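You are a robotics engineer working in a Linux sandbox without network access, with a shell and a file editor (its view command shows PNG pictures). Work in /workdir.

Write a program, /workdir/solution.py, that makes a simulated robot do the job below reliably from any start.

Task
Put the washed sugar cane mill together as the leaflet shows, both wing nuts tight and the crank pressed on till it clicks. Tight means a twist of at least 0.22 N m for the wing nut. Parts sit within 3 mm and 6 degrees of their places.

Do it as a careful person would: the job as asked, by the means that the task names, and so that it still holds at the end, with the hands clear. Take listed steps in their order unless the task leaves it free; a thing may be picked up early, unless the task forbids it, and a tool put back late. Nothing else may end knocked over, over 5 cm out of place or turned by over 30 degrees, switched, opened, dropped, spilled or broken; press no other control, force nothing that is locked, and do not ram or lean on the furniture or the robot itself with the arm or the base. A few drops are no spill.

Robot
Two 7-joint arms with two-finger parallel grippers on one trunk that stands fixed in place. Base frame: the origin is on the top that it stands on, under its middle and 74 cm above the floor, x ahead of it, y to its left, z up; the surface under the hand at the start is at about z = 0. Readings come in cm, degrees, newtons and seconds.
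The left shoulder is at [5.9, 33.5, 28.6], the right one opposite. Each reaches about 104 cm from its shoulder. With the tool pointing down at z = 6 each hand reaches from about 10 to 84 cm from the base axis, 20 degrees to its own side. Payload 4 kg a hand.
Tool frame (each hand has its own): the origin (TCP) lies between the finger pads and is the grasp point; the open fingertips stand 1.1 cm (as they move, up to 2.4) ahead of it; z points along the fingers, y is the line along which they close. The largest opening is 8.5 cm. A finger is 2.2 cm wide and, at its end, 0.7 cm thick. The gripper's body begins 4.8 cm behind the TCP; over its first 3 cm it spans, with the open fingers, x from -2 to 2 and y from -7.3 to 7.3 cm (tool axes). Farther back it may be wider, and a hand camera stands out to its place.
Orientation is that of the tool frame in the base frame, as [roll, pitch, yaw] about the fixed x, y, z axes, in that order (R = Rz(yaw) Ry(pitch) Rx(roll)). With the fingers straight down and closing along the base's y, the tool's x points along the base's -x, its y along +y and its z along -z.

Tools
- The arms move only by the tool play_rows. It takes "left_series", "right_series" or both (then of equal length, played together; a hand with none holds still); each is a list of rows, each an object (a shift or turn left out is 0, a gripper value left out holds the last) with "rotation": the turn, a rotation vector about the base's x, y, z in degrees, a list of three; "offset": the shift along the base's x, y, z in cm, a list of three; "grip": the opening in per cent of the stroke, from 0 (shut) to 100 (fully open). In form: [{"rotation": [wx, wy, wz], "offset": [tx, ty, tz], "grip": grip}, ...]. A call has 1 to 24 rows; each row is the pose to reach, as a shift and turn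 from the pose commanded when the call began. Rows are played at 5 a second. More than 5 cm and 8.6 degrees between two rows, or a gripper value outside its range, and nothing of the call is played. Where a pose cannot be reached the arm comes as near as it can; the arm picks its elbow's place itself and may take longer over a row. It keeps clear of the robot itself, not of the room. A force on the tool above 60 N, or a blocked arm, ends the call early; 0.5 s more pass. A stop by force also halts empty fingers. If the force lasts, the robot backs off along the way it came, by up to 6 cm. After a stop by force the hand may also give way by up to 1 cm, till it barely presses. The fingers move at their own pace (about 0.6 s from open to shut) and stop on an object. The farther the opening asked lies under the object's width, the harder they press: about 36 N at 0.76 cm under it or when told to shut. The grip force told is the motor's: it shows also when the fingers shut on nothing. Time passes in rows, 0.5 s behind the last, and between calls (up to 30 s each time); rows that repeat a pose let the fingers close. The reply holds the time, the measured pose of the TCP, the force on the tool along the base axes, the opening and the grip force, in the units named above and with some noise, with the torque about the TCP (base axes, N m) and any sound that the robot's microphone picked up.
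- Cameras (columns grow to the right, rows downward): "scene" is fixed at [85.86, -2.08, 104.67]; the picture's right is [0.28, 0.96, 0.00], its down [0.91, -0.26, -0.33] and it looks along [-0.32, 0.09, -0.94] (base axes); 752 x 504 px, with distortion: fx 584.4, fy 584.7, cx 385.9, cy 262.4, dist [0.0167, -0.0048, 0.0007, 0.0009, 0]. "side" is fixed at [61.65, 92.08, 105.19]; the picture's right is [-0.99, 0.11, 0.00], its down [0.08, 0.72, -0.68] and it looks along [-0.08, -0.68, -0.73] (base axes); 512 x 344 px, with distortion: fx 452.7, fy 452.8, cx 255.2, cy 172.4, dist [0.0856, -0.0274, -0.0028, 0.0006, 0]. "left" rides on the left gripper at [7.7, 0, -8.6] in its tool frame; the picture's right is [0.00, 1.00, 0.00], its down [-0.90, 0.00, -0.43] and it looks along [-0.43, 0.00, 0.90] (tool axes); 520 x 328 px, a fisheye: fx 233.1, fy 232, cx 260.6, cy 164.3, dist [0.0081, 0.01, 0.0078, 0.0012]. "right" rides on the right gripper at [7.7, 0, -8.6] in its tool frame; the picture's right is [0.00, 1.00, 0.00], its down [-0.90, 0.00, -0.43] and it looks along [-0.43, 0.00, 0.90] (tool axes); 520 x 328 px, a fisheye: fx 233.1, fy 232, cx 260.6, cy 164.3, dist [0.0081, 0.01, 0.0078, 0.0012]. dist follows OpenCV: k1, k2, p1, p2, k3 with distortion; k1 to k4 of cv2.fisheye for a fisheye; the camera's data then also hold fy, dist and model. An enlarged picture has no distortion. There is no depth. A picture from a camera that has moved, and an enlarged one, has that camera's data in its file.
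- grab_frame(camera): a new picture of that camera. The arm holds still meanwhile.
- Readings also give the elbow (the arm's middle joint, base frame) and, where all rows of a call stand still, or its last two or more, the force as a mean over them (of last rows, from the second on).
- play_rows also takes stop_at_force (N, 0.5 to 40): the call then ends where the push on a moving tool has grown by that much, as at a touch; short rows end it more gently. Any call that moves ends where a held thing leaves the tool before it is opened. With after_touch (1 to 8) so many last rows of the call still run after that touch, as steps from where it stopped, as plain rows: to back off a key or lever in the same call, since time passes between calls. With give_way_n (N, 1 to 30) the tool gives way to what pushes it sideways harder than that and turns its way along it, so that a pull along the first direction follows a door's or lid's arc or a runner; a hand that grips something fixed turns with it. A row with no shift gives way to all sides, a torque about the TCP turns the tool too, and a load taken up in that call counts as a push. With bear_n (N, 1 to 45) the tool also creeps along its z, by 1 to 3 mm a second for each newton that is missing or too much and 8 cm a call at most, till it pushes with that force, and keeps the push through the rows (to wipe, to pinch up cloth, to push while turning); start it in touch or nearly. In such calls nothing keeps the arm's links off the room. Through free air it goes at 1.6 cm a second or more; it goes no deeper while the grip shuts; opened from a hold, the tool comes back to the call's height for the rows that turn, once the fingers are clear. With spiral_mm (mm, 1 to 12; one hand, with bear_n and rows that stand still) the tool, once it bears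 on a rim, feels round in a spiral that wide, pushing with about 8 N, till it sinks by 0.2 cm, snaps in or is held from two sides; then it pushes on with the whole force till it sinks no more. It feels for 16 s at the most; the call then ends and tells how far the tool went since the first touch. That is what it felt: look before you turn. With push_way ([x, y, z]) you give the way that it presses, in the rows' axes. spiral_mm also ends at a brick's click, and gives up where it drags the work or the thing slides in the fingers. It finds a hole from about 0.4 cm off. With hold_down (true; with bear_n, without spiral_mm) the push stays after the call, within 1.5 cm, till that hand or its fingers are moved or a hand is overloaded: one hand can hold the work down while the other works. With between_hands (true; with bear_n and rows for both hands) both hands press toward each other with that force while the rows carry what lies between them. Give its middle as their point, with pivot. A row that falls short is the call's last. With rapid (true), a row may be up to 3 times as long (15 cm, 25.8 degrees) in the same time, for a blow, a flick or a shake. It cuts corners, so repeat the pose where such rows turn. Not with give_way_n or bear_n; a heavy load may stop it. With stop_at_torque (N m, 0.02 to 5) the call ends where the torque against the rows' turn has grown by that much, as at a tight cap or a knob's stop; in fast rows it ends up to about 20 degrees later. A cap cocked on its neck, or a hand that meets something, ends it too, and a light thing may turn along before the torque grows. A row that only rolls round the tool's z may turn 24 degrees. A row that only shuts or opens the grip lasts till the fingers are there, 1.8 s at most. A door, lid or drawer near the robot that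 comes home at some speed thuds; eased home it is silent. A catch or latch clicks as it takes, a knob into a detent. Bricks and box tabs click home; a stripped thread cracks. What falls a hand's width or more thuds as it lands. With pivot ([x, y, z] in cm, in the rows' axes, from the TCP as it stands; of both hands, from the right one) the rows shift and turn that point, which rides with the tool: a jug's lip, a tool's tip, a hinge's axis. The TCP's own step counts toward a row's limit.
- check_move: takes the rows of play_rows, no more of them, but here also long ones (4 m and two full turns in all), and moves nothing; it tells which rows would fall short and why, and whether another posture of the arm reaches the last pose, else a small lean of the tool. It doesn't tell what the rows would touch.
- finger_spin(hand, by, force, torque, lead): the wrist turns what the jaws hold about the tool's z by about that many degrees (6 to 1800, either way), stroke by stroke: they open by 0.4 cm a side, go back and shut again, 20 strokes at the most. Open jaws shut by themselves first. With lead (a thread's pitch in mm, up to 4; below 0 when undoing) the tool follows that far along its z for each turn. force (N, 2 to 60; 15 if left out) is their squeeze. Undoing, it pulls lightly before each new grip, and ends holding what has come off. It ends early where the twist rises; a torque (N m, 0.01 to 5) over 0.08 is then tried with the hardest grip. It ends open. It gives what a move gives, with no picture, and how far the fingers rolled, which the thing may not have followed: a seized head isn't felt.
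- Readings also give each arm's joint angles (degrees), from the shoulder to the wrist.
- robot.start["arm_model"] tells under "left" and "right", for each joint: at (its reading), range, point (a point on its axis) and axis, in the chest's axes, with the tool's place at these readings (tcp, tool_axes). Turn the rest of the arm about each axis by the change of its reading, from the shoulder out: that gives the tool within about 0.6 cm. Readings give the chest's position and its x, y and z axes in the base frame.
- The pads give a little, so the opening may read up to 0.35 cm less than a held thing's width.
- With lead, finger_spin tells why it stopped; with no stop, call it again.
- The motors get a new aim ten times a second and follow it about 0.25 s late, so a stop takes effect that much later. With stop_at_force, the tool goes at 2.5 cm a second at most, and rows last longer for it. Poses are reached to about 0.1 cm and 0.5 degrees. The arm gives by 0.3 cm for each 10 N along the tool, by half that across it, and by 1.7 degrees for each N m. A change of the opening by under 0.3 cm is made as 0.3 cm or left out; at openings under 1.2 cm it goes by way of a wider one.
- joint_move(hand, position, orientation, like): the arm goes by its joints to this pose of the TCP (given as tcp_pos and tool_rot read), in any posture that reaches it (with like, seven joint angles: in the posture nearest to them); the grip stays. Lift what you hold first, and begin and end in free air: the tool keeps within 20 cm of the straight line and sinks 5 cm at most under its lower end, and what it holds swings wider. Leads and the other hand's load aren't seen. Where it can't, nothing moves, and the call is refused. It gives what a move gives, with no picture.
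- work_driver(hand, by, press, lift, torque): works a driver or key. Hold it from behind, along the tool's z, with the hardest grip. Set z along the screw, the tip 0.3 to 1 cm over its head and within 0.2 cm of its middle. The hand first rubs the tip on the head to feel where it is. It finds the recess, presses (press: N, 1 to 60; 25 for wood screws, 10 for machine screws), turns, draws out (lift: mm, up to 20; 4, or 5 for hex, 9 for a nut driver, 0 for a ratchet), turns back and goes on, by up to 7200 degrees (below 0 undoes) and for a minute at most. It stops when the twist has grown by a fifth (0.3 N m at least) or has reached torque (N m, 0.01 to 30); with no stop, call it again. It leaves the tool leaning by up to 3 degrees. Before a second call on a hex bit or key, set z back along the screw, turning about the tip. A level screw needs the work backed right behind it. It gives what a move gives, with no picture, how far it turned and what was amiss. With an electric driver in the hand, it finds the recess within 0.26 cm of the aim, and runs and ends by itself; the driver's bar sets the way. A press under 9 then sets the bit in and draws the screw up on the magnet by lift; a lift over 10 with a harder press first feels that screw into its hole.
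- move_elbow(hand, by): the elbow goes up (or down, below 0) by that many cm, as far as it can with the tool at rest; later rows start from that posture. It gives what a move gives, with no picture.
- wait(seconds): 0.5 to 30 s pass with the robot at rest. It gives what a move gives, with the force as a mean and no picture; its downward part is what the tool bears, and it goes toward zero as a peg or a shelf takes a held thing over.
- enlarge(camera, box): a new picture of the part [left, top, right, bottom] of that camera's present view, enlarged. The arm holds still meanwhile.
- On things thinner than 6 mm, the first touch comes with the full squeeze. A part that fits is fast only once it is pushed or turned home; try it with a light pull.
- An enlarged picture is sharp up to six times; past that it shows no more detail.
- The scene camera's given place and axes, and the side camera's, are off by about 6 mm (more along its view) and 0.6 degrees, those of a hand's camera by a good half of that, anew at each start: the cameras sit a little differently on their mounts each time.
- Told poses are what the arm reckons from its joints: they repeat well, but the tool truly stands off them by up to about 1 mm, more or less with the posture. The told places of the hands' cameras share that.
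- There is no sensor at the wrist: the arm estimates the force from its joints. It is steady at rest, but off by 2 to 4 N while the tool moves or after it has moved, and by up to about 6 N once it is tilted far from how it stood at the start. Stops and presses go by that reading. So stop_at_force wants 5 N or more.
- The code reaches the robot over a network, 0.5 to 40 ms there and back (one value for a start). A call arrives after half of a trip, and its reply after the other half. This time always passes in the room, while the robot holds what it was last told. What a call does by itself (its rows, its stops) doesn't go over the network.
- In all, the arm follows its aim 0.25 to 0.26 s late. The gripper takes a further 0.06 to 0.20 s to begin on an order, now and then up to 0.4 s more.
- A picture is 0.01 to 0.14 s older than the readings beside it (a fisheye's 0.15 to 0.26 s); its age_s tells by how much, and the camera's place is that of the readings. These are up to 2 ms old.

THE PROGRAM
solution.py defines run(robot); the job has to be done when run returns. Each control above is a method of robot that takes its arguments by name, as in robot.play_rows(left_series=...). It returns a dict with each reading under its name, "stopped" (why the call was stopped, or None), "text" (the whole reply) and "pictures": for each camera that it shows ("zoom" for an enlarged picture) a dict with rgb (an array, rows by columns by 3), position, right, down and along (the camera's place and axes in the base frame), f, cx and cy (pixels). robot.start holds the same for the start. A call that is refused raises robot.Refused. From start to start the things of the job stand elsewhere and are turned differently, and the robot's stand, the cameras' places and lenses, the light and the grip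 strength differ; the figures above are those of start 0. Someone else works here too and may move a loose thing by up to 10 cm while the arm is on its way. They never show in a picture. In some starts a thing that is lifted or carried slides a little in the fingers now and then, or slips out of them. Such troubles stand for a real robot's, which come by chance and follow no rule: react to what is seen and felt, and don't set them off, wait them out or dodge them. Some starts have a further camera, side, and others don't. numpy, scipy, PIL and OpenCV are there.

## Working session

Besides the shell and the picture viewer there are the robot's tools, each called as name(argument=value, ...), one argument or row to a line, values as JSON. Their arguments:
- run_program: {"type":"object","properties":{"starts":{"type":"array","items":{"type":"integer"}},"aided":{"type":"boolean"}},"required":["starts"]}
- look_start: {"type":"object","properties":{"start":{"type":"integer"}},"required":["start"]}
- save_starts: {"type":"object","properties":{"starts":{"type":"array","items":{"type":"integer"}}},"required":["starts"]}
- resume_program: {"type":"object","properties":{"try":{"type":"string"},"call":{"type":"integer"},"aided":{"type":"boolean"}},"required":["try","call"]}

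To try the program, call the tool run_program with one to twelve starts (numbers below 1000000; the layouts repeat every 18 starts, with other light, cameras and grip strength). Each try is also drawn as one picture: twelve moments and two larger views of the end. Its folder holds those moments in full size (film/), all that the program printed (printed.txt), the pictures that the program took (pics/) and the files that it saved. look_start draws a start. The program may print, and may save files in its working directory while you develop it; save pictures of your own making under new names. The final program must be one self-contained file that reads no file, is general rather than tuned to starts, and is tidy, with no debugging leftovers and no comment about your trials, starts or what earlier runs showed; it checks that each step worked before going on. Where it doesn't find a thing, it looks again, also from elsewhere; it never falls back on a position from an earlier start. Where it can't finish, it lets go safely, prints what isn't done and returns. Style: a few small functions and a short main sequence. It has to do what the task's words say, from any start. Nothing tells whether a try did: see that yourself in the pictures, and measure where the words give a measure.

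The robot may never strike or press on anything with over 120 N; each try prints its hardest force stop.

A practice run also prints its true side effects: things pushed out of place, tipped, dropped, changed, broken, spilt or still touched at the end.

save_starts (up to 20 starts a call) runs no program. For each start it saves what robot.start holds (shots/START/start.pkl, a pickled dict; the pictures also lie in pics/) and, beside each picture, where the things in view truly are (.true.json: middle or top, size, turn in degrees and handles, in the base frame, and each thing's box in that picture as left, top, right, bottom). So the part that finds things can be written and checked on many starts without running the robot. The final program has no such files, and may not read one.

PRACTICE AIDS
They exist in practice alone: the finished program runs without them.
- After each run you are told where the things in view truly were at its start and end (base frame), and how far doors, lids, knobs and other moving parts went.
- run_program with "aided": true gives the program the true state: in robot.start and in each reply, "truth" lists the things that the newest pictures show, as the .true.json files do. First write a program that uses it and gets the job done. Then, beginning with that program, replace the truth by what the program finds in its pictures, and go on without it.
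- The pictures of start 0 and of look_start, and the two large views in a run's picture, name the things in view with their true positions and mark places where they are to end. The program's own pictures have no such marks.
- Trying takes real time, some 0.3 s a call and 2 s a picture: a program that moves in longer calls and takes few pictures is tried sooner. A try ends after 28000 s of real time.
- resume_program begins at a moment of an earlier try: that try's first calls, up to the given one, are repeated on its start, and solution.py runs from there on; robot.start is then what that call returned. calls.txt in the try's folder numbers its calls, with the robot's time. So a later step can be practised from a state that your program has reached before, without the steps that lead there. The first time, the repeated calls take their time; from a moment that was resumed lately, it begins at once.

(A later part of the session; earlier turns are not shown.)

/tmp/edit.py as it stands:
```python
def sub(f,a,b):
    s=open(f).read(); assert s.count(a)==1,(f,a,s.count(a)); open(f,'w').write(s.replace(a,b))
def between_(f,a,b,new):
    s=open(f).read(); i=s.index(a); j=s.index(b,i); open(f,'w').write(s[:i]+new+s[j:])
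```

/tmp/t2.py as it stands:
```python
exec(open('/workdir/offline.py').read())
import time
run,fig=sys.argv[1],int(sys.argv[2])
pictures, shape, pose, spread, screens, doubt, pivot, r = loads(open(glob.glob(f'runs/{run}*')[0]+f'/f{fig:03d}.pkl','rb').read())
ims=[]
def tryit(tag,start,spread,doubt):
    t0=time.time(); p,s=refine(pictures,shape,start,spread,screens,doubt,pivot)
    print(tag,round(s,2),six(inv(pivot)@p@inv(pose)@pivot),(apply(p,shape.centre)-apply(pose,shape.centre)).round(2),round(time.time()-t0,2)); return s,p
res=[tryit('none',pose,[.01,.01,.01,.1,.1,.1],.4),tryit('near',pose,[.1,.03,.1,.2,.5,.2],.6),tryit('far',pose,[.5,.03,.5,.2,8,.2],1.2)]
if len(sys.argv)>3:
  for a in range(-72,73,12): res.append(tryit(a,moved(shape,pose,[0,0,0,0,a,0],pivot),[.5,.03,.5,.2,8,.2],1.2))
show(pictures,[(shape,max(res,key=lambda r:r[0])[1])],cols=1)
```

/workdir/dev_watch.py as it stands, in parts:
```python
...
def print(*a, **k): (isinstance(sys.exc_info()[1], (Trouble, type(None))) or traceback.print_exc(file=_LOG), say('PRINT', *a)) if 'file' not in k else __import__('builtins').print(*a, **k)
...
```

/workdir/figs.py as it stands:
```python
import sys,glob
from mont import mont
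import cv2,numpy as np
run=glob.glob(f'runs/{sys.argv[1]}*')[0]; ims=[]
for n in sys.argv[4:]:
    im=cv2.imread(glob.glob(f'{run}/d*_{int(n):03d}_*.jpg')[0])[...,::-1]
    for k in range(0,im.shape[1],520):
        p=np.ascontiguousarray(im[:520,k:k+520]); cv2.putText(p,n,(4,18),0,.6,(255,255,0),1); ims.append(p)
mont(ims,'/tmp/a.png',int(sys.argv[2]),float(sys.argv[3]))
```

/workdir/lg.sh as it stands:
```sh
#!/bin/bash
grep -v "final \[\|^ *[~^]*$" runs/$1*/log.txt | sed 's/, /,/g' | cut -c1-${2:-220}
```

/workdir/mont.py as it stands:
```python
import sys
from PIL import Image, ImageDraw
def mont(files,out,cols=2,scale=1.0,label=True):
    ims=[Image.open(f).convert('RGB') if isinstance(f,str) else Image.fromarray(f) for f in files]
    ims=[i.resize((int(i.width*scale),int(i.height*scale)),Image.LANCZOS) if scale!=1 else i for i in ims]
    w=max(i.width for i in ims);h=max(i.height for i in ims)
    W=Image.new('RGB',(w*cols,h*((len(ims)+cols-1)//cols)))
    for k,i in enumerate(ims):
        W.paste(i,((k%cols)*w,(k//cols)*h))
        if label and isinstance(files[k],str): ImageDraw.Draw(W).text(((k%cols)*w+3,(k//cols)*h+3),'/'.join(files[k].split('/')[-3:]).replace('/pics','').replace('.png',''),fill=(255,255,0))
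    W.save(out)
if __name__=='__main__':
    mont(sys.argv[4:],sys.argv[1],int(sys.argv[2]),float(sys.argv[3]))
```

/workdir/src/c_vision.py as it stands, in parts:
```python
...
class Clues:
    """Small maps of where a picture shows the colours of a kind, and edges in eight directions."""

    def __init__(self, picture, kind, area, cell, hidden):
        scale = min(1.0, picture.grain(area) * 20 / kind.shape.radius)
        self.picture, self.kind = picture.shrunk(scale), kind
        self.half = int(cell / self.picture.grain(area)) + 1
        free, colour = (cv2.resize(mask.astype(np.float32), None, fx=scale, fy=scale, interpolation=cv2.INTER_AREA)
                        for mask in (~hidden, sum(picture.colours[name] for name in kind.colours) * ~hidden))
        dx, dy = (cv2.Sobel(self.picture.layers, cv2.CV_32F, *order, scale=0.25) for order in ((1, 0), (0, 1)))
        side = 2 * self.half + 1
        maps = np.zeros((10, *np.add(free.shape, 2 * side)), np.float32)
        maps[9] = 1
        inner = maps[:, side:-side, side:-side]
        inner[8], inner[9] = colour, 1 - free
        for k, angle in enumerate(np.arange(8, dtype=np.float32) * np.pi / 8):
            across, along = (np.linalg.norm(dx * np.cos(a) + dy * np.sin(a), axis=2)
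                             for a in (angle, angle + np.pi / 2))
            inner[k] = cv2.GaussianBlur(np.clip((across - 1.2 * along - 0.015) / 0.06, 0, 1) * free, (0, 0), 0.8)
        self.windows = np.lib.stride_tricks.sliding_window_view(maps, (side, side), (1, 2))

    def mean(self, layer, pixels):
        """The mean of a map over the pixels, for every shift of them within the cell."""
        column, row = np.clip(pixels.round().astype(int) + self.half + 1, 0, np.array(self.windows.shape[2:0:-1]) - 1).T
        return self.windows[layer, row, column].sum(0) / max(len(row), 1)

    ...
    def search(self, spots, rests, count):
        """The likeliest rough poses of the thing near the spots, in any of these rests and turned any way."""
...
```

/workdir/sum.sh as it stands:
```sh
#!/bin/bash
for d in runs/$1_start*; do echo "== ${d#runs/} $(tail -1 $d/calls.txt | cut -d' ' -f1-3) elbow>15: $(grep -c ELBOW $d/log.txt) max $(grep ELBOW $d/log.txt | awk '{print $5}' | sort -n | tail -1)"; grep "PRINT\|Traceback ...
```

```bash
cd /workdir; tail -5 runs/058_start142/calls.txt | cut -c1-200; ./lg.sh 058_start142 200 | tail -12; cat runs/058_start142/printed.txt | tail -20; ./sum.sh 058 130 12
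```

```text
70 104.0 s play_rows
71 106.8 s play_rows
72 107.5 s play_rows
73 108.5 s wait
74 108.5 s enlarge
[74 152s] sighting crank 1 (3.13,0.95) err [0.24,-0.22,0.0] yaw 83.6/174.0 tilt 89.8/90 (call 74)
[74 152s] merit crank 3.13
[74 178s] sighting bearing block 1 (2.78,0.86) err [-0.02,-0.05,0.0] yaw -11.8/-11.0 tilt 0.1/0 (call 74)
[74 178s] merit bearing block 2.78
[74 203s] sighting bearing block 1 (2.74,0.86) err [-0.05,-0.07,0.0] yaw 25.8/26.0 tilt 0.0/0 (call 74)
[74 203s] merit bearing block 2.74
[74 215s] sighting juice pan 1 (2.77,0.81) err [-0.17,-0.21,0.02] yaw -130.1/-130.0 tilt 6.8/0 (call 74)
[74 215s] merit juice pan 2.77
[74 224s] sighting drive roller 1 (2.05,0.61) err [0.28,-0.14,-0.01] yaw 83.1/172.0 tilt 9.0/90 (call 74)
[74 224s] merit drive roller 2.05
[74 232s] sighting lower roller 1 (2.07,0.55) err [0.29,-0.17,-0.04] yaw 82.9/171.0 tilt 0.3/90 (call 74)
[74 232s] merit lower roller 2.07
== 058_start136 826 1411.2 s elbow>15: 1 max 17.9
[178] on mill sieve True True err [0.05,0.04,-0.01] yaw 125.7/126.0 tilt 0.0/0 (call 165)
[821] The mill is put together: both wing nuts are tight and the crank has clicked on.
== 058_start137 826 1412.3 s elbow>15: 0 max 
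[162] on mill sieve True True err [0.03,-0.09,0.04] yaw 124.8/-55.0 tilt 0.0/0 (call 162)
[267] NOT SITTING bearing block
[274] on mill bearing block True True err [0.0,0.01,-0.04] yaw 124.8/125.0 tilt 0.0/0 (call 274)
[526] fit_part: something is in the way
[545] fit_part: the wing nut is not between the fingers
[574] fit_part: the wing nut has left the fingers
[593] fit_part: the wing nut has left the fingers
[636] fit_part: the wing nut has left the fingers
[820] The mill is put together: both wing nuts are tight and the crank has clicked on.
== 058_start138 751 1212.0 s elbow>15: 0 max 
[153] on mill sieve True True err [-0.03,0.01,-0.01] yaw 153.6/153.0 tilt 0.0/0 (call 138)
[367] fit_part: the wing nut has left the fingers
[745] The mill is put together: both wing nuts are tight and the crank has clicked on.
== 058_start139 778 1717.7 s elbow>15: 1 max 15.3
[177] on mill sieve True True err [0.08,0.05,0.02] yaw 109.5/-71.0 tilt 0.0/0 (call 177)
[772] The mill is put together: both wing nuts are tight and the crank has clicked on.
== 058_start140 733 1581.0 s elbow>15: 0 max 
[185] on mill sieve True True err [0.07,-0.08,0.01] yaw 111.7/112.0 tilt 0.0/0 (call 185)
[727] The mill is put together: both wing nuts are tight and the crank has clicked on.
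== 058_start141 948 1638.1 s elbow>15: 0 max 
[185] on mill sieve True True err [0.02,-0.01,-0.0] yaw 152.1/152.0 tilt 0.0/0 (call 185)
[244] fit_part: the bearing block has left the fingers
[292] fit_part: the bearing block is not between the fingers
[656] fit_part: the wing nut has left the fingers
[695] fit_part: the wing nut is not between the fingers
[727] fit_part: the wing nut is not between the fingers
[943] The mill is put together: both wing nuts are tight and the crank has clicked on.
== 058_start142 74 108.5 s elbow>15: 0 max 
== 058_start143 807 1357.1 s elbow>15: 2 max 18.3
[165] on mill sieve True True err [0.04,0.07,0.01] yaw 125.8/-54.0 tilt 0.0/0 (call 165)
[332] NOT SITTING drive roller
[339] on mill drive roller True True err [0.14,-0.04,0.0] yaw 125.5/-144.0 tilt 0.1/90 (call 339)
[801] The mill is put together: both wing nuts are tight and the crank has clicked on.
== 058_start144 817 1808.6 s elbow>15: 1 max 15.6
[169] on mill sieve True True err [0.01,-0.05,0.02] yaw 116.4/-63.0 tilt 0.0/0 (call 169)
[811] The mill is put together: both wing nuts are tight and the crank has clicked on.
== 058_start145 714 1130.0 s elbow>15: 1 max 15.6
[156] on mill sieve True True err [0.02,-0.17,-0.01] yaw 68.4/68.0 tilt 0.0/0 (call 156)
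[486] fit_part: the wing nut is not between the fingers
[708] The mill is put together: both wing nuts are tight and the crank has clicked on.
== 058_start146 952 2079.3 s elbow>15: 1 max 15.8
[169] fit_part: the sieve has left the fingers
[179] on mill sieve False False err [-4.06,2.38,-0.5] yaw -48.8/133.0 tilt 0.4/8 (call 179)
[216] fit_part: the sieve does not go in
[248] fit_part: the sieve is not between the fingers
[290] fit_part: the sieve has left the fingers
[328] handed over at [48.0,-20.0,22.0] 0.27 [-2.1,1.3,0.2]
[354] on mill sieve True True err [0.03,0.11,-0.02] yaw 128.4/128.0 tilt 0.0/0 (call 354)
[947] The mill is put together: both wing nuts are tight and the crank has clicked on.
== 058_start147 806 1678.0 s elbow>15: 2 max 15.7
[156] on mill sieve True True err [-0.07,-0.11,-0.0] yaw 164.2/164.0 tilt 0.0/0 (call 156)
[368] fit_part: the wing nut has left the fingers
[580] fit_part: the wing nut has left the fingers
[801] The mill is put together: both wing nuts are tight and the crank has clicked on.
```

```bash
cd /workdir; ls -d runs/*start122*; for d in runs/*start122*; do tail -3 $d/printed.txt | cut -c1-200; tail -2 $d/calls.txt; done; cat runs/058_start142/printed.txt; ./lg.sh 058_start142 120 | head -30; for d in runs/058*; do grep -o "^\[[0-9]* [0-9]*s\]" $d/log.txt | tr -d '[]s' | awk -v d=$d '{if($1!=c){c=$1;t=p} if($2-t>m){m=$2-t;mc=c}; p=$2} END{print d, "max gap",m,"at",mc, "total", p}'; grep "cpu" $d/log.txt; done; dmesg 2>/dev/null | tail -5; cat /sys/fs/cgroup/memory.events /sys/fs/cgroup/memory.max /sys/fs/cgroup/memory.peak 2>/dev/null
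```

```text
runs/047_start122
runs/048_start122
runs/049_start122
runs/051_start122
    go(bench, arm, next(viewpoints(bench, arm, frame.middle, 27, leans, roll)))
                   ~~~~^^^^^^^^^^^^^^^^^^^^^^^^^^^^^^^^^^^^^^^^^^^^^^^^^^^^^^^
StopIteration
40 53.1 s wait
41 53.1 s enlarge
41 54.7 s wait
42 54.8 s enlarge
715 1113.2 s play_rows
716 1113.9 s play_rows
[13 25s] sighting frame 1 (2.67,0.85) err [-0.35,0.09,-0.15] yaw 108.4/109.0 tilt 0.0/0 (call 13)
[13 25s] merit frame 2.67
[17 35s] leaflet err [0.16,-0.17,-0.16] yaw 80.6/80.0 tilt 0.0/0 (call 17)
[19 37s]     move_elbow right hand out of reach,approached as far as the arm can: row 1
[21 39s]     move_elbow right hand out of reach,approached as far as the arm can: row 1
[36 51s]     move_elbow right hand out of reach,approached as far as the arm can: row 1
[39 69s] calibrated right [-0.21,-0.08,-0.17,-0.1,0.1,0.1] err [0.06,-0.02,0.17] yaw 108.8/109.0 tilt 0.0/0 (call 39)
[39 69s]    shares [0.83,0.82,0.87,0.81]
[53 85s]     move_elbow left hand out of reach,approached as far as the arm can: row 1
[59 90s]     move_elbow left hand out of reach,approached as far as the arm can: row 1
[62 111s] calibrated left [0.18,0.17,0.1,0.2,0.4,0.0] err [-0.0,0.05,0.16] yaw 108.6/109.0 tilt 0.0/0 (call 62)
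[62 111s]    shares [0.76,0.78,0.81,0.79]
[62 119s] sighting long board 1 (2.3,0.75) err [0.14,-0.45,0.0] yaw -96.3/84.0 tilt 0.0/0 (call 62)
[62 119s] merit long board 2.3
[67 125s]    survey ['long board'] moved [-0.14,0.43,-0.01,-0.0,0.0,0.7] share 0.68 fig 3 err [-0.0,-0.03,-0.01] yaw -95
[67 130s] sighting wide board 1 (2.33,0.79) err [-0.17,-0.13,-0.0] yaw 94.4/95.0 tilt 0.0/0 (call 63)
[67 130s] merit wide board 2.33
[74 137s]    survey ['wide board'] moved [0.2,0.08,-0.01,-0.0,0.0,-0.2] share 0.76 fig 4 err [0.03,-0.04,-0.01] yaw 94.2
[74 144s] sighting top plate 1 (3.23,0.94) err [-0.13,-0.01,0.02] yaw -85.6/95.0 tilt 2.0/0 (call 74)
[74 144s] merit top plate 3.23
[74 152s] sighting crank 1 (3.13,0.95) err [0.24,-0.22,0.0] yaw 83.6/174.0 tilt 89.8/90 (call 74)
[74 152s] merit crank 3.13
[74 178s] sighting bearing block 1 (2.78,0.86) err [-0.02,-0.05,0.0] yaw -11.8/-11.0 tilt 0.1/0 (call 74)
[74 178s] merit bearing block 2.78
[74 203s] sighting bearing block 1 (2.74,0.86) err [-0.05,-0.07,0.0] yaw 25.8/26.0 tilt 0.0/0 (call 74)
[74 203s] merit bearing block 2.74
[74 215s] sighting juice pan 1 (2.77,0.81) err [-0.17,-0.21,0.02] yaw -130.1/-130.0 tilt 6.8/0 (call 74)
[74 215s] merit juice pan 2.77
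[74 224s] sighting drive roller 1 (2.05,0.61) err [0.28,-0.14,-0.01] yaw 83.1/172.0 tilt 9.0/90 (call 74)
[74 224s] merit drive roller 2.05
runs/058_start136 max gap 411 at 75 total 2100
[826 2100s] cpu 310.182032233
runs/058_start137 max gap 368 at 77 total 2017
[826 2017s] cpu 333.773718835
runs/058_start138 max gap 355 at 74 total 1747
[751 1747s] cpu 203.594799585
runs/058_start139 max gap 356 at 77 total 2067
[778 2067s] cpu 213.747339059
runs/058_start140 max gap 357 at 82 total 2039
[733 2039s] cpu 217.322179084
runs/058_start141 max gap 343 at 74 total 2260
[948 2260s] cpu 477.315351924
runs/058_start142 max gap 102 at 74 total 232
runs/058_start143 max gap 406 at 73 total 1837
[807 1837s] cpu 248.948648539
runs/058_start144 max gap 320 at 76 total 2232
[817 2232s] cpu 269.435329974
runs/058_start145 max gap 425 at 74 total 1687
[714 1687s] cpu 206.166873349
runs/058_start146 max gap 364 at 78 total 2382
[952 2382s] cpu 300.979953811
runs/058_start147 max gap 337 at 76 total 2114
[806 2114s] cpu 250.781212962tail: cannot open 'runs/048_start122/printed.txt' for reading: No such file or directory
tail: cannot open 'runs/048_start122/calls.txt' for reading: No such file or directory
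```

```bash
cd /workdir; cat > /tmp/e5.py <<'EOF'
import sys; sys.path.insert(0,'/tmp')
from edit import *
C='/workdir/src/c_vision.py'
sub(C,"""2 * side)), np.float32)
        maps[9] = 1
""","""2 * side)), np.uint8)
        maps[9] = 250
""")
sub(C,"inner[8], inner[9] = colour, 1 - free","inner[8], inner[9] = 250 * colour + 0.5, 250 * (1 - free) + 0.5")
sub(C,"""            inner[k] = cv2.GaussianBlur(np.clip((across - 1.2 * along - 0.015) / 0.06, 0, 1) * free, (0, 0), 0.8)
""","""            edge = np.clip((across - 1.2 * along - 0.015) / 0.06, 0, 1) * free
            inner[k] = 250 * cv2.GaussianBlur(edge, (0, 0), 0.8) + 0.5
""")
sub(C,"self.windows[layer, row, column].sum(0) / max(len(row), 1)","self.windows[layer, row, column].sum(0, np.uint16) / np.float32(250 * max(len(row), 1))")
sub(C,'''"""Small maps of where a picture shows the colours of a kind, and edges in eight directions."""''','''"""Small maps, from 0 to 250, of a picture's edges in eight directions, a kind's colours and what is hidden."""''')
EOF
python3 /tmp/e5.py; python3 /tmp/t2.py
```

```text
start (10, 10)
import (112, 210)
ck (112, 210)
(503, 752, 3)
mosaic [2227 1488] (124, 210)
colours (186, 210)
top plate 2.982 [ 55.39 -25.47   1.96] (188, 210) 1.3
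crank 3.124 [35.5  23.33  2.11] (188, 210) 1.4
bearing block 2.757 [ 68.84 -27.34   2.4 ] (188, 304) 2.2
bearing block 2.611 [ 52.12 -13.08   1.13] (188, 304) 1.6
juice pan 2.364 [ 77.47 -31.33   1.08] (188, 304) 1.8
drive roller 2.157 [20.54 10.67  2.79] (188, 304) 1.3
lower roller 2.563 [26.08 15.91  2.76] (188, 304) 1.5
wing nut 2.763 [30.55 31.88  1.56] (189, 304) 7.4
wing nut 2.603 [24.93 25.72  1.56] (189, 304) 7.1
sieve 2.459 [ 67.32 -13.37   2.9 ] (189, 304) 1.4
```

```bash
cd /workdir; cat > /tmp/e6.py <<'EOF'
import sys; sys.path.insert(0,'/tmp')
from edit import *
C='/workdir/src/c_vision.py'
between_(C,"        dx, dy = (cv2.Sobel(","        side = 2 * self.half","""        xx, xy, yy = (np.einsum('ijk,ijk->ij', *pair) for pair in itertools.combinations_with_replacement(
            [cv2.Sobel(self.picture.layers, cv2.CV_32F, *order, scale=0.25) for order in ((1, 0), (0, 1))], 2))
""")
between_(C,"        for k, angle in enumerate(np.arange(8","            edge = np.clip","""        for k, angle in enumerate(np.arange(8, dtype=np.float32) * np.pi / 4):
            more = (xx - yy) / 2 * np.cos(angle) + xy * np.sin(angle)
            across, along = (np.sqrt(np.abs((xx + yy) / 2 + sign * more)) for sign in (1, -1))
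""")
EOF
python3 /tmp/e6.py; python3 /tmp/t2.py
```

```text
start (10, 10)
import (112, 210)
ck (112, 210)
(503, 752, 3)
mosaic [2227 1488] (124, 210)
colours (187, 210)
top plate 2.982 [ 55.39 -25.47   1.96] (189, 210) 1.3
crank 3.124 [35.5  23.33  2.11] (189, 210) 1.3
bearing block 2.757 [ 68.84 -27.34   2.4 ] (195, 268) 1.7
bearing block 2.611 [ 52.12 -13.08   1.13] (189, 268) 1.2
juice pan 2.364 [ 77.47 -31.33   1.08] (189, 268) 1.7
drive roller 2.157 [20.54 10.67  2.79] (189, 268) 1.2
lower roller 2.563 [26.08 15.91  2.76] (189, 268) 1.3
wing nut 2.763 [30.55 31.88  1.56] (190, 272) 6.1
wing nut 2.603 [24.93 25.72  1.56] (190, 272) 6.9
sieve 2.459 [ 67.32 -13.37   2.9 ] (190, 272) 1.4
```

```bash
cd /workdir; ./lg.sh 058_start137 170 | awk -F'[][ ]' '$2>=505 && $2<=680' | grep -v "genexpr\|move_elbow\|see_frame" | head -70
```

```text
[505 1312s]    seen_in ['wing nut'] moved [-0.01,-0.06,-0.09,-0.7,-1.0,2.7] share 0.77 fig 99 err [-0.06,-0.04,-0.06] yaw 4.9/-175.0 tilt 1.2/0 (call 505)
[505 1313s]    seen_in ['wing nut'] moved [-0.01,-0.06,-0.09,-0.7,-1.0,-7.1] share 0.77 fig 100 err [-0.06,-0.04,-0.06] yaw 5.1/-175.0 tilt 1.2/0 (call 505)
[505 1323s] CHECKPOINT tight
[512 1334s] sighting wing nut 1 (2.4,0.68) err [-0.04,0.09,-0.02] yaw 107.0/106.0 tilt 88.6/90 (call 512)
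[512 1410s] plan wing nut right grip 2 final False pick [73.0,59.0,62.0,-1.0,58.0,147.0] put [12.0,49.0,86.0,0.0,46.0,12.0] [59.0,-23.12,1.55]
[522 1429s]    grasp ['wing nut'] moved [-0.0,0.0,-0.01,-0.9,0.4,-0.1] share 0.82 fig 104 err [-0.05,0.09,-0.05] yaw 105.9/106.0 tilt 90.0/90 (call 522)
[524 1431s]     play_rows stopped in row 2 (right hand): FORCE
[526 1432s] PRINT fit_part: something is in the way
[535 1441s] sighting wing nut 1 (2.47,0.72) err [-0.08,0.07,-0.02] yaw 106.7/106.0 tilt 88.8/90 (call 535)
[535 1470s] plan wing nut left grip 12 final False pick [-2.0,41.0,125.0,-13.0,44.0,-6.0] put [-5.0,75.0,58.0,-30.0,100.0,155.0] [45.0,13.5,0.0]
[540 1479s]    grasp ['wing nut'] moved [-0.1,-0.01,-0.06,0.4,0.7,-0.4] share 0.8 fig 108 err [-0.13,0.0,-0.03] yaw 106.2/106.0 tilt 90.1/90 (call 540)
[543 1481s]    shut to 0.0 [-0.7,2.7,2.8]
[545 1482s] PRINT fit_part: the wing nut is not between the fingers
[550 1486s] sighting wing nut 1 (0.75,0.24) err [1.27,0.41,0.61] yaw -170.2/140.0 tilt 49.0/120 (call 550)
[555 1500s] sighting wing nut 2 (0.68,0.23) err [1.13,0.8,0.6] yaw -147.4/140.0 tilt 49.2/120 (call 555)
[560 1513s] sighting wing nut 1 (2.03,0.75) err [0.06,0.08,0.02] yaw -39.3/140.0 tilt 121.0/120 (call 560)
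[565 1520s] sighting wing nut 1 (1.82,0.76) err [-0.06,-0.01,-0.02] yaw -39.9/140.0 tilt 120.3/120 (call 565)
[565 1560s] plan wing nut left grip 12 final False pick [-56.0,38.0,133.0,23.0,38.0,7.0] put [-42.0,62.0,57.0,-15.0,42.0,-72.0] [57.88,-22.0,1.55]
[570 1573s]    grasp ['wing nut'] moved [-0.01,0.12,-0.07,0.1,0.0,0.5] share 0.79 fig 112 err [-0.03,0.12,-0.05] yaw -39.9/140.0 tilt 120.4/120 (call 570)
[573 1576s]    shut to 1.88 [-0.9,-0.2,2.8]
[574 1576s]     play_rows stopped in row 3 (left hand): the held thing left the tool; the commanded pose is now the measured one
[574 1576s] PRINT fit_part: the wing nut has left the fingers
[579 1580s] sighting wing nut 1 (2.69,0.76) err [-0.01,0.01,-0.01] yaw -0.0/-179.0 tilt 90.0/90 (call 579)
[579 1603s] plan wing nut right grip 6 final False pick [69.0,58.0,65.0,13.0,62.0,-118.0] put [13.0,44.0,100.0,-7.0,24.0,19.0] [59.0,-23.12,1.55]
[588 1619s]    grasp ['wing nut'] moved [0.0,0.02,-0.05,0.3,0.0,0.0] share 0.7 fig 116 err [0.02,-0.02,-0.03] yaw 1.5/-179.0 tilt 90.3/90 (call 588)
[591 1622s]    shut to 2.12 [0.7,0.6,0.9]
[592 1623s] taken wing nut width 2.12 force 30.4 [-0.3,2.1,-1.5] in hand [-0.56,0.0,0.09,-0.0,18.3,0.0]
[593 1625s]     play_rows stopped in row 5 (right hand): the held thing left the tool; the commanded pose is now the measured one
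[593 1625s] PRINT fit_part: the wing nut has left the fingers
[601 1632s] sighting wing nut 1 (2.76,0.85) err [-0.05,0.01,-0.02] yaw 152.7/152.0 tilt 120.4/120 (call 601)
[601 1662s] plan wing nut left grip 12 final False pick [6.0,33.0,134.0,-23.0,26.0,-19.0] put [-50.0,68.0,42.0,11.0,57.0,-11.0] [58.03,-21.44,1.55]
[606 1677s]    grasp ['wing nut'] moved [-0.07,-0.07,-0.09,-0.0,-0.6,-0.1] share 0.83 fig 120 err [-0.12,-0.08,-0.06] yaw 153.0/152.0 tilt 120.5/120 (call 606)
[609 1680s]    shut to 3.6 [-1.3,0.2,2.0]
[610 1681s] taken wing nut width 3.6 force 30.9 [0.8,0.6,-1.5] in hand [-0.0,-0.0,0.0,-0.0,-0.0,-0.0]
[615 1691s] let go at [-23.66,0.37,1.61,79.5,-50.4,-50.5] z 1.63 force [-2.0,1.4,3.3]
[625 1706s] sighting wing nut 1 (2.89,0.83) err [-0.01,-0.01,0.01] yaw 62.0/62.0 tilt 90.6/90 (call 625)
[625 1711s] plan wing nut right grip 99 final True pick [11.0,50.0,84.0,1.0,47.0,38.0] put [-13.0,76.0,55.0,45.0,93.0,-142.0] [58.25,-22.29,1.14]
[630 1719s]    grasp ['wing nut'] moved [-0.04,-0.0,-0.06,-0.2,0.0,0.1] share 0.83 fig 124 err [-0.05,0.01,-0.05] yaw 61.8/62.0 tilt 90.3/90 (call 630)
[633 1721s]    shut to 3.52 [0.8,1.7,4.6]
[636 1725s]     play_rows stopped in row 5 (right hand): the held thing left the tool; the commanded pose is now the measured one
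[636 1725s] PRINT fit_part: the wing nut has left the fingers
[642 1733s] sighting wing nut 1 (2.37,0.74) err [0.02,0.01,0.03] yaw 81.1/-99.0 tilt 0.5/0 (call 642)
[642 1735s] plan wing nut right grip 0 final True pick [12.0,47.0,87.0,-1.0,46.0,-69.0] put [33.0,25.0,98.0,-0.0,56.0,-2.0] [43.16,-9.31,14.42]
[647 1742s]    grasp ['wing nut'] moved [-0.0,-0.01,-0.03,0.3,-0.1,-0.0] share 0.75 fig 128 err [0.02,-0.0,-0.06] yaw 81.1/-99.0 tilt 0.7/0 (call 647)
[650 1744s]    shut to 0.4 [0.0,0.6,0.4]
[652 1746s]    held wing nut moved [0.0,-0.0,0.0] [-0.08,0.0,-0.02] fig 129 toolerr [-0.09,-0.03,0.18] bias -0.08 err [0.08,-0.01,-0.08] yaw 81.0/-99.0 tilt 0.9/0 (call 6
[653 1747s] taken wing nut width 0.4 force 27.5 [-0.3,0.6,0.4] in hand [-0.07,0.0,-0.02,0.0,-0.0,0.0]
[655 1751s] SLIDE wing nut [-0.0,0.04,0.26] down in tool [0.0,0.0,1.0] at [43.0,-9.0,20.0] -145.0 1 travel
[658 1755s]    held wing nut moved [-0.0,-0.7,-0.0] [-0.01,-0.01,0.24] fig 131 toolerr [-0.09,-0.06,0.13] bias -0.08 err [-0.11,-0.01,-0.03] yaw 34.4/-145.0 tilt 0.6/1 (c
[661 1758s]    held wing nut moved [-0.0,-0.0,-0.0] [-0.0,-0.0,-0.0] fig 133 toolerr [-0.08,-0.03,0.08] bias -0.08 err [-0.08,-0.02,-0.08] yaw 34.9/-145.0 tilt 0.2/0 (cal
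[663 1760s] let go at [-5.23,5.77,14.26,-0.2,0.2,-90.4] z 14.26 force [-1.8,-2.0,2.6]
[667 1764s]    seen_in ['wing nut'] moved [-0.03,-0.03,-0.09,-1.0,0.5,-0.5] share 0.75 fig 134 err [-0.06,-0.05,-0.07] yaw 34.3/-146.0 tilt 1.1/0 (call 667)
[667 1764s] CHECKPOINT nut
[672 1768s]    grasp ['wing nut'] moved [-0.01,-0.01,-0.03,-0.1,0.3,-0.0] share 0.72 fig 137 err [-0.08,-0.04,-0.09] yaw 34.1/-146.0 tilt 0.8/0 (call 672)
[675 1771s]    shut to 0.4 [1.1,0.1,0.5]
```

```bash
cd /workdir; ./lg.sh 058_start146 170 | awk -F'[][ ]' '$2>=150 && $2<=330' | grep -v "genexpr\|move_elbow\|see_frame" | head -70
```

```text
[151 725s] sighting sieve 1 (2.65,0.9) err [-0.0,-0.05,-0.0] yaw -44.9/135.0 tilt 0.0/0 (call 151)
[156 766s] sighting sieve 2 (2.33,0.74) err [-0.03,-0.01,-0.04] yaw -45.0/135.0 tilt 0.0/0 (call 156)
[156 768s] plan sieve right grip 0 final True pick [18.0,59.0,57.0,0.0,64.0,63.0] put [37.0,46.0,83.0,0.0,51.0,89.0] [49.56,-0.21,1.82]
[162 790s]    grasp ['sieve'] moved [-0.04,-0.04,-0.0,-0.0,0.0,0.3] share 0.88 fig 23 err [-0.07,-0.05,-0.05] yaw -44.7/135.0 tilt 0.0/0 (call 162)
[165 795s]    shut to 0.27 [-1.5,-1.7,1.3]
[167 798s]    held sieve moved [0.1,-0.0,0.0] [0.05,0.02,0.0] fig 24 toolerr [-0.02,-0.04,0.04] bias -0.05 err [-0.0,-0.0,-0.04] yaw -44.9/135.0 tilt 0.2/0 (call 165)
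[168 800s] taken sieve width 0.27 force 28.7 [-1.2,-0.1,-1.5] in hand [0.06,0.03,0.0,0.1,-0.0,0.0]
[169 803s]     play_rows stopped in row 6 (right hand): the held thing left the tool; the commanded pose is now the measured one
[169 803s] PRINT fit_part: the sieve has left the fingers
[179 843s] PRINT on mill sieve False False err [-4.06,2.38,-0.5] yaw -48.8/133.0 tilt 0.4/8 (call 179)
[184 856s] sighting sieve 1 (2.13,0.71) err [-0.82,0.76,-0.5] yaw -48.3/133.0 tilt 0.0/8 (call 184)
[189 878s] sighting sieve 2 (1.43,0.65) err [-1.3,0.69,-0.31] yaw -46.5/133.0 tilt 14.8/8 (call 189)
[189 880s] plan sieve right grip 1 final True pick [34.0,62.0,53.0,-11.0,76.0,85.0] put [37.0,46.0,83.0,0.0,51.0,89.0] [49.56,-0.21,1.82]
[196 893s]    grasp ['sieve'] moved [0.0,-0.01,-0.0,0.0,-0.0,-0.0] share 0.6 fig 28 err [-1.29,0.67,-0.31] yaw -46.5/133.0 tilt 14.8/8 (call 196)
[199 897s]    shut to 0.27 [-1.2,-1.5,1.1]
[201 899s]    held sieve moved [-0.0,-0.0,0.1] [-0.03,0.01,-0.0] fig 29 toolerr [-1.44,0.0,-0.06] bias 0.0 err [-0.95,1.04,-0.17] yaw 133.5/133.0 tilt 15.1/15 (call 201)
[202 900s] taken sieve width 0.27 force 29.1 [-2.7,-0.7,-0.5] in hand [-0.03,0.01,-0.0,-0.0,-0.0,0.1]
[206 909s]    held sieve moved [-0.0,-0.0,0.0] [-0.0,0.0,-0.0] fig 31 toolerr [-1.44,0.06,-0.05] bias 0.0 err [-0.85,1.08,-0.05] yaw 128.7/128.0 tilt 0.3/1 (call 203)
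[209 919s]    held sieve moved [0.0,0.0,-0.0] [0.0,0.0,-0.0] fig 33 toolerr [-1.44,0.04,0.01] bias 0.0 err [-0.92,1.1,-0.01] yaw 128.3/128.0 tilt 0.3/1 (call 209)
[211 923s]     play_rows stopped in row 4 (right hand): FORCE
[213 925s]     play_rows stopped in row 4 (right hand): FORCE
[215 941s]     play_rows the right tool went since the first touch: [0.04,-0.11,-0.06]
[216 943s] PRINT fit_part: the sieve does not go in
[222 953s] let go at [-10.26,-7.61,0.35,11.8,9.3,4.1] z 0.35 force [-1.2,-2.0,2.9]
[229 963s] sighting sieve 1 (2.42,0.64) err [-0.06,-0.02,-0.55] yaw 134.8/135.0 tilt 90.0/90 (call 229)
[234 994s] sighting sieve 2 (2.51,0.79) err [-0.05,0.0,-0.06] yaw 135.5/135.0 tilt 91.0/90 (call 234)
[234 1023s] plan sieve left grip 12 final False pick [-27.0,73.0,31.0,-15.0,77.0,-84.0] put [-57.0,42.0,108.0,16.0,41.0,5.0] [35.5,7.1,0.15]
[243 1046s]    grasp ['sieve'] moved [0.03,-0.05,-0.01,-0.0,0.0,-0.3] share 0.7 fig 37 err [-0.01,-0.05,-0.06] yaw 135.1/135.0 tilt 91.0/90 (call 243)
[246 1050s]    shut to 0.0 [0.2,-1.7,4.8]
[248 1052s] PRINT fit_part: the sieve is not between the fingers
[256 1069s] sighting sieve 1 (2.5,0.67) err [-0.01,-0.05,-0.45] yaw 141.2/141.0 tilt 90.0/91 (call 256)
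[256 1085s] plan sieve right grip 12 final False pick [27.0,58.0,66.0,0.0,56.0,65.0] put [-12.0,41.0,108.0,0.0,31.0,-12.0] [49.0,-44.1,0.15]
[262 1101s]    grasp ['sieve'] moved [-0.0,0.0,0.0,0.0,0.0,-0.1] share 0.51 fig 41 err [-0.04,-0.06,-0.42] yaw 140.3/141.0 tilt 90.0/91 (call 262)
[265 1106s]    shut to 4.2 [-1.3,0.8,0.1]
[266 1107s] taken sieve width 4.2 force 33.3 [-1.9,0.7,-1.3] in hand [-0.0,0.0,0.0,-0.0,-0.0,0.0]
[271 1117s] let go at [-34.02,23.91,0.15,83.8,40.0,40.1] z 0.15 force [-1.3,-0.5,2.0]
[278 1127s] sighting sieve 1 (2.8,0.87) err [0.0,-0.01,-0.06] yaw 179.9/180.0 tilt 90.0/90 (call 278)
[278 1144s] plan sieve right grip 11 final True pick [-12.0,42.0,108.0,0.0,30.0,78.0] put [-9.0,24.0,103.0,44.0,67.0,59.0] [48.0,-20.0,22.0]
[285 1158s]    grasp ['sieve'] moved [-0.01,0.0,-0.0,0.0,-0.0,0.1] share 0.78 fig 45 err [-0.03,-0.01,-0.08] yaw 179.9/180.0 tilt 90.0/90 (call 285)
[288 1161s]    shut to 7.43 [-3.7,-2.1,6.8]
[289 1163s] taken sieve width 7.43 force 19.7 [-1.3,-0.5,0.1] in hand [-0.0,-0.0,0.0,0.0,-0.0,0.0]
[290 1164s]     play_rows stopped in row 4 (right hand): the held thing left the tool; the commanded pose is now the measured one
[290 1164s] PRINT fit_part: the sieve has left the fingers
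[295 1170s] sighting sieve 1 (0.72,0.3) err [-1.77,1.5,-0.05] yaw -86.0/-176.0 tilt 90.0/90 (call 295)
[300 1185s] sighting sieve 2 (0.92,0.26) err [-1.11,3.3,0.39] yaw 4.0/180.0 tilt 1.9/90 (call 289)
[305 1193s] sighting sieve 1 (3.07,0.98) err [-0.06,-0.0,-0.05] yaw -175.9/-176.0 tilt 90.0/90 (call 305)
[310 1199s] sighting sieve 1 (2.88,0.89) err [-0.05,-0.02,-0.06] yaw -176.0/-176.0 tilt 90.0/90 (call 310)
[310 1210s] plan sieve right grip 11 final True pick [-11.0,42.0,109.0,-0.0,29.0,75.0] put [-9.0,24.0,103.0,44.0,67.0,59.0] [48.0,-20.0,22.0]
[315 1221s]    grasp ['sieve'] moved [-0.0,-0.03,0.01,0.0,0.0,-0.2] share 0.75 fig 49 err [-0.1,-0.05,-0.08] yaw -176.1/-176.0 tilt 90.0/90 (call 315)
[318 1225s]    shut to 7.43 [-1.9,-0.8,6.1]
[319 1226s] taken sieve width 7.43 force 19.5 [-2.0,0.1,-1.0] in hand [0.0,0.0,0.0,0.0,0.0,0.0]
[326 1239s]    shut to 0.27 [-2.3,1.7,0.0]
[328 1241s] PRINT handed over at [48.0,-20.0,22.0] 0.27 [-2.1,1.3,0.2]
```

```bash
cd /workdir; ls runs/058_start146/d01[89]* runs/058_start146/d020[0-9]* runs/058_start137/d05[2-4]*; python3 figs.py 058_start146 3 0.7 25 28 29 33; cp /tmp/a.png /tmp/b.png; python3 figs.py 058_start137 3 0.7 104 108 112
```

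```text
runs/058_start137/d0522_102_<genexpr>.jpg
runs/058_start137/d0522_103_<genexpr>.jpg
runs/058_start137/d0522_104_grasp.jpg
runs/058_start137/d0535_105_inspect.jpg
runs/058_start137/d0540_106_<genexpr>.jpg
runs/058_start137/d0540_107_<genexpr>.jpg
runs/058_start137/d0540_108_grasp.jpg
runs/058_start146/d0189_025_inspect.jpg
runs/058_start146/d0196_026_<genexpr>.jpg
runs/058_start146/d0196_027_<genexpr>.jpg
runs/058_start146/d0196_028_grasp.jpg
runs/058_start146/d0201_029_held.jpg
runs/058_start146/d0206_030_see_frame.jpg
runs/058_start146/d0206_031_held.jpg
runs/058_start146/d0209_032_see_frame.jpg
runs/058_start146/d0209_033_held.jpg
```

View /tmp/b.png

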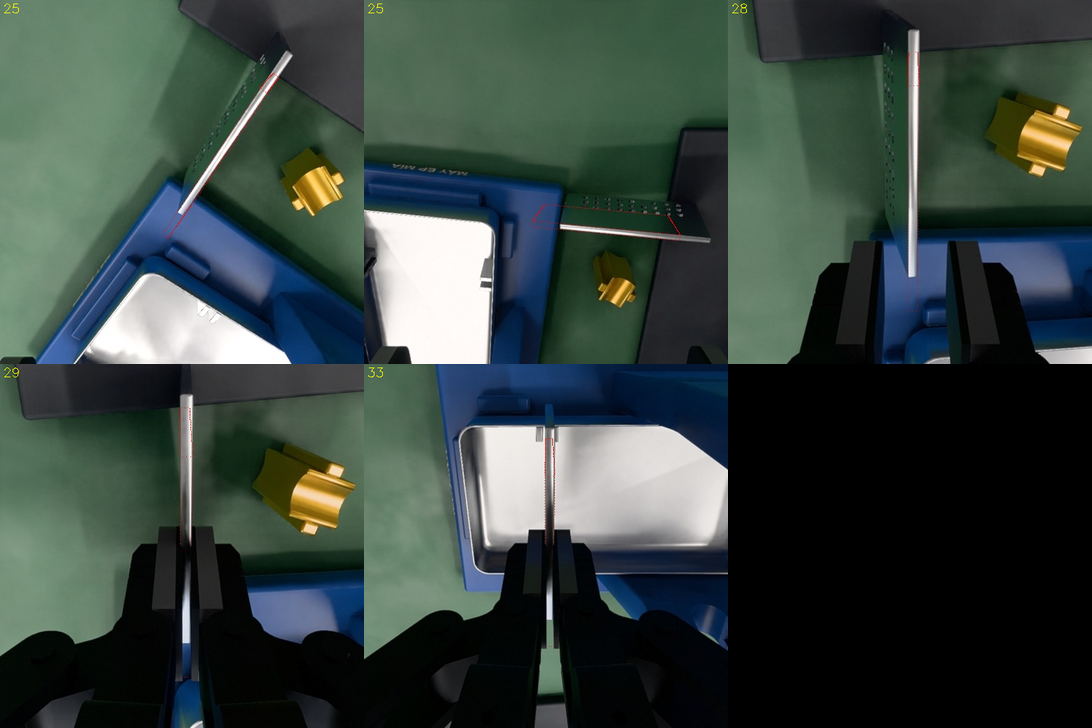

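View /tmp/a.png

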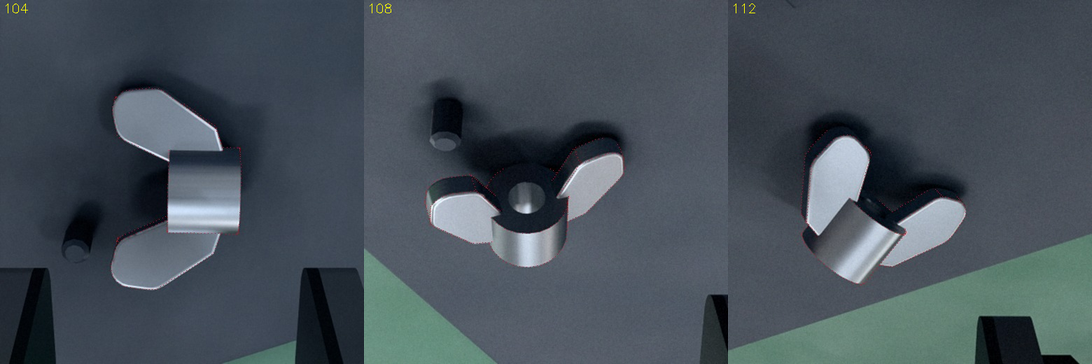

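```bash
cd /workdir; cat > /tmp/st.py <<'EOF'
import glob,re,collections,sys
S=collections.defaultdict(collections.Counter); where=collections.defaultdict(list)
for f in sorted(glob.glob('/workdir/runs/*/log.txt')):
    run=f.split('/')[-2]
    if int(run[:3])<int(sys.argv[1]): continue
    cur=None
    for l in open(f):
        m=re.search(r'\[(\d+) .*\] plan (.*) (left|right) grip (\d+) final (\w+)',l)
        if m:
            if cur: S[cur]['ok']+=1
            g=int(m[4]); name=m[2]
            cur=(name,g//2*2 if g<99 else 99); at=m[1]
        m=re.search(r'PRINT fit_part: (.*)',l)
        if m and cur:
            k=m[1].replace(cur[0],'').replace('the ','').strip()[:22]
            S[cur][k]+=1; where[cur].append(f'{run[:3]}_{run[9:]}@{at}'); cur=None
    if cur: S[cur]['ok']+=1
for k in sorted(S): print(k, dict(S[k]), where[k][-4:] if sum(S[k].values())>1.3*S[k]['ok'] else '')
EOF
python3 /tmp/st.py 38
```

```text
('bearing block', 0) {'ok': 72, 'has left fingers': 5, 'is not between fingers': 3, 'sits askew in fingers': 6, 'does not go in': 4, 'has moved': 1} 
('bearing block', 2) {'ok': 2} 
('bearing block', 4) {'ok': 1, 'has left fingers': 1} ['052_135@185']
('bearing block', 12) {'has left fingers': 1, 'ok': 2} ['052_134@260']
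('bearing block', 14) {'ok': 5, 'has moved': 1} 
('crank', 0) {'ok': 31, 'has moved': 1, 'is not between fingers': 1, 'has left fingers': 1} 
('crank', 2) {'ok': 3} 
('crank', 26) {'ok': 1} 
('drive roller', 0) {'ok': 24, 'has moved': 2} 
('drive roller', 4) {'ok': 12} 
('drive roller', 8) {'has moved': 1} ['041_83@335']
('juice pan', 0) {'ok': 30, 'has left fingers': 1} 
('juice pan', 4) {'ok': 4} 
('juice pan', 8) {'ok': 3} 
('juice pan', 32) {'ok': 1} 
('lower roller', 0) {'ok': 30} 
('lower roller', 2) {'ok': 5} 
('lower roller', 4) {'ok': 2} 
('lower roller', 10) {'ok': 1} 
('sieve', 0) {'ok': 42, 'has left fingers': 7, 'no hand has a grip for': 1, 'does not go in': 3} 
('sieve', 10) {'ok': 20, 'right arm was stopped ': 3, 'does not come to sit i': 1, 'has left fingers': 1} 
('sieve', 12) {'ok': 2, 'is not between fingers': 1} ['058_146@234']
('top plate', 0) {'right arm was stopped ': 1, 'does not go in': 10, 'ok': 45, 'has left fingers': 3} ['046_75@565', '046_75@605', '046_75@645', '051_130@331']
('top plate', 2) {'ok': 4} 
('top plate', 10) {'ok': 1} 
('wing nut', 0) {'ok': 78, 'has left fingers': 2, 'is not to be seen': 1} 
('wing nut', 2) {'ok': 40, 'has left fingers': 3, 'something is in way': 1} 
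('wing nut', 4) {'ok': 16} 
('wing nut', 6) {'ok': 9, 'has left fingers': 1} 
('wing nut', 12) {'ok': 28, 'has left fingers': 6, 'is not between fingers': 6, 'something is in way': 1} ['058_141@681', '058_141@714', '058_145@474', '058_147@570']
('wing nut', 99) {'ok': 83, 'has left fingers': 9} 
```

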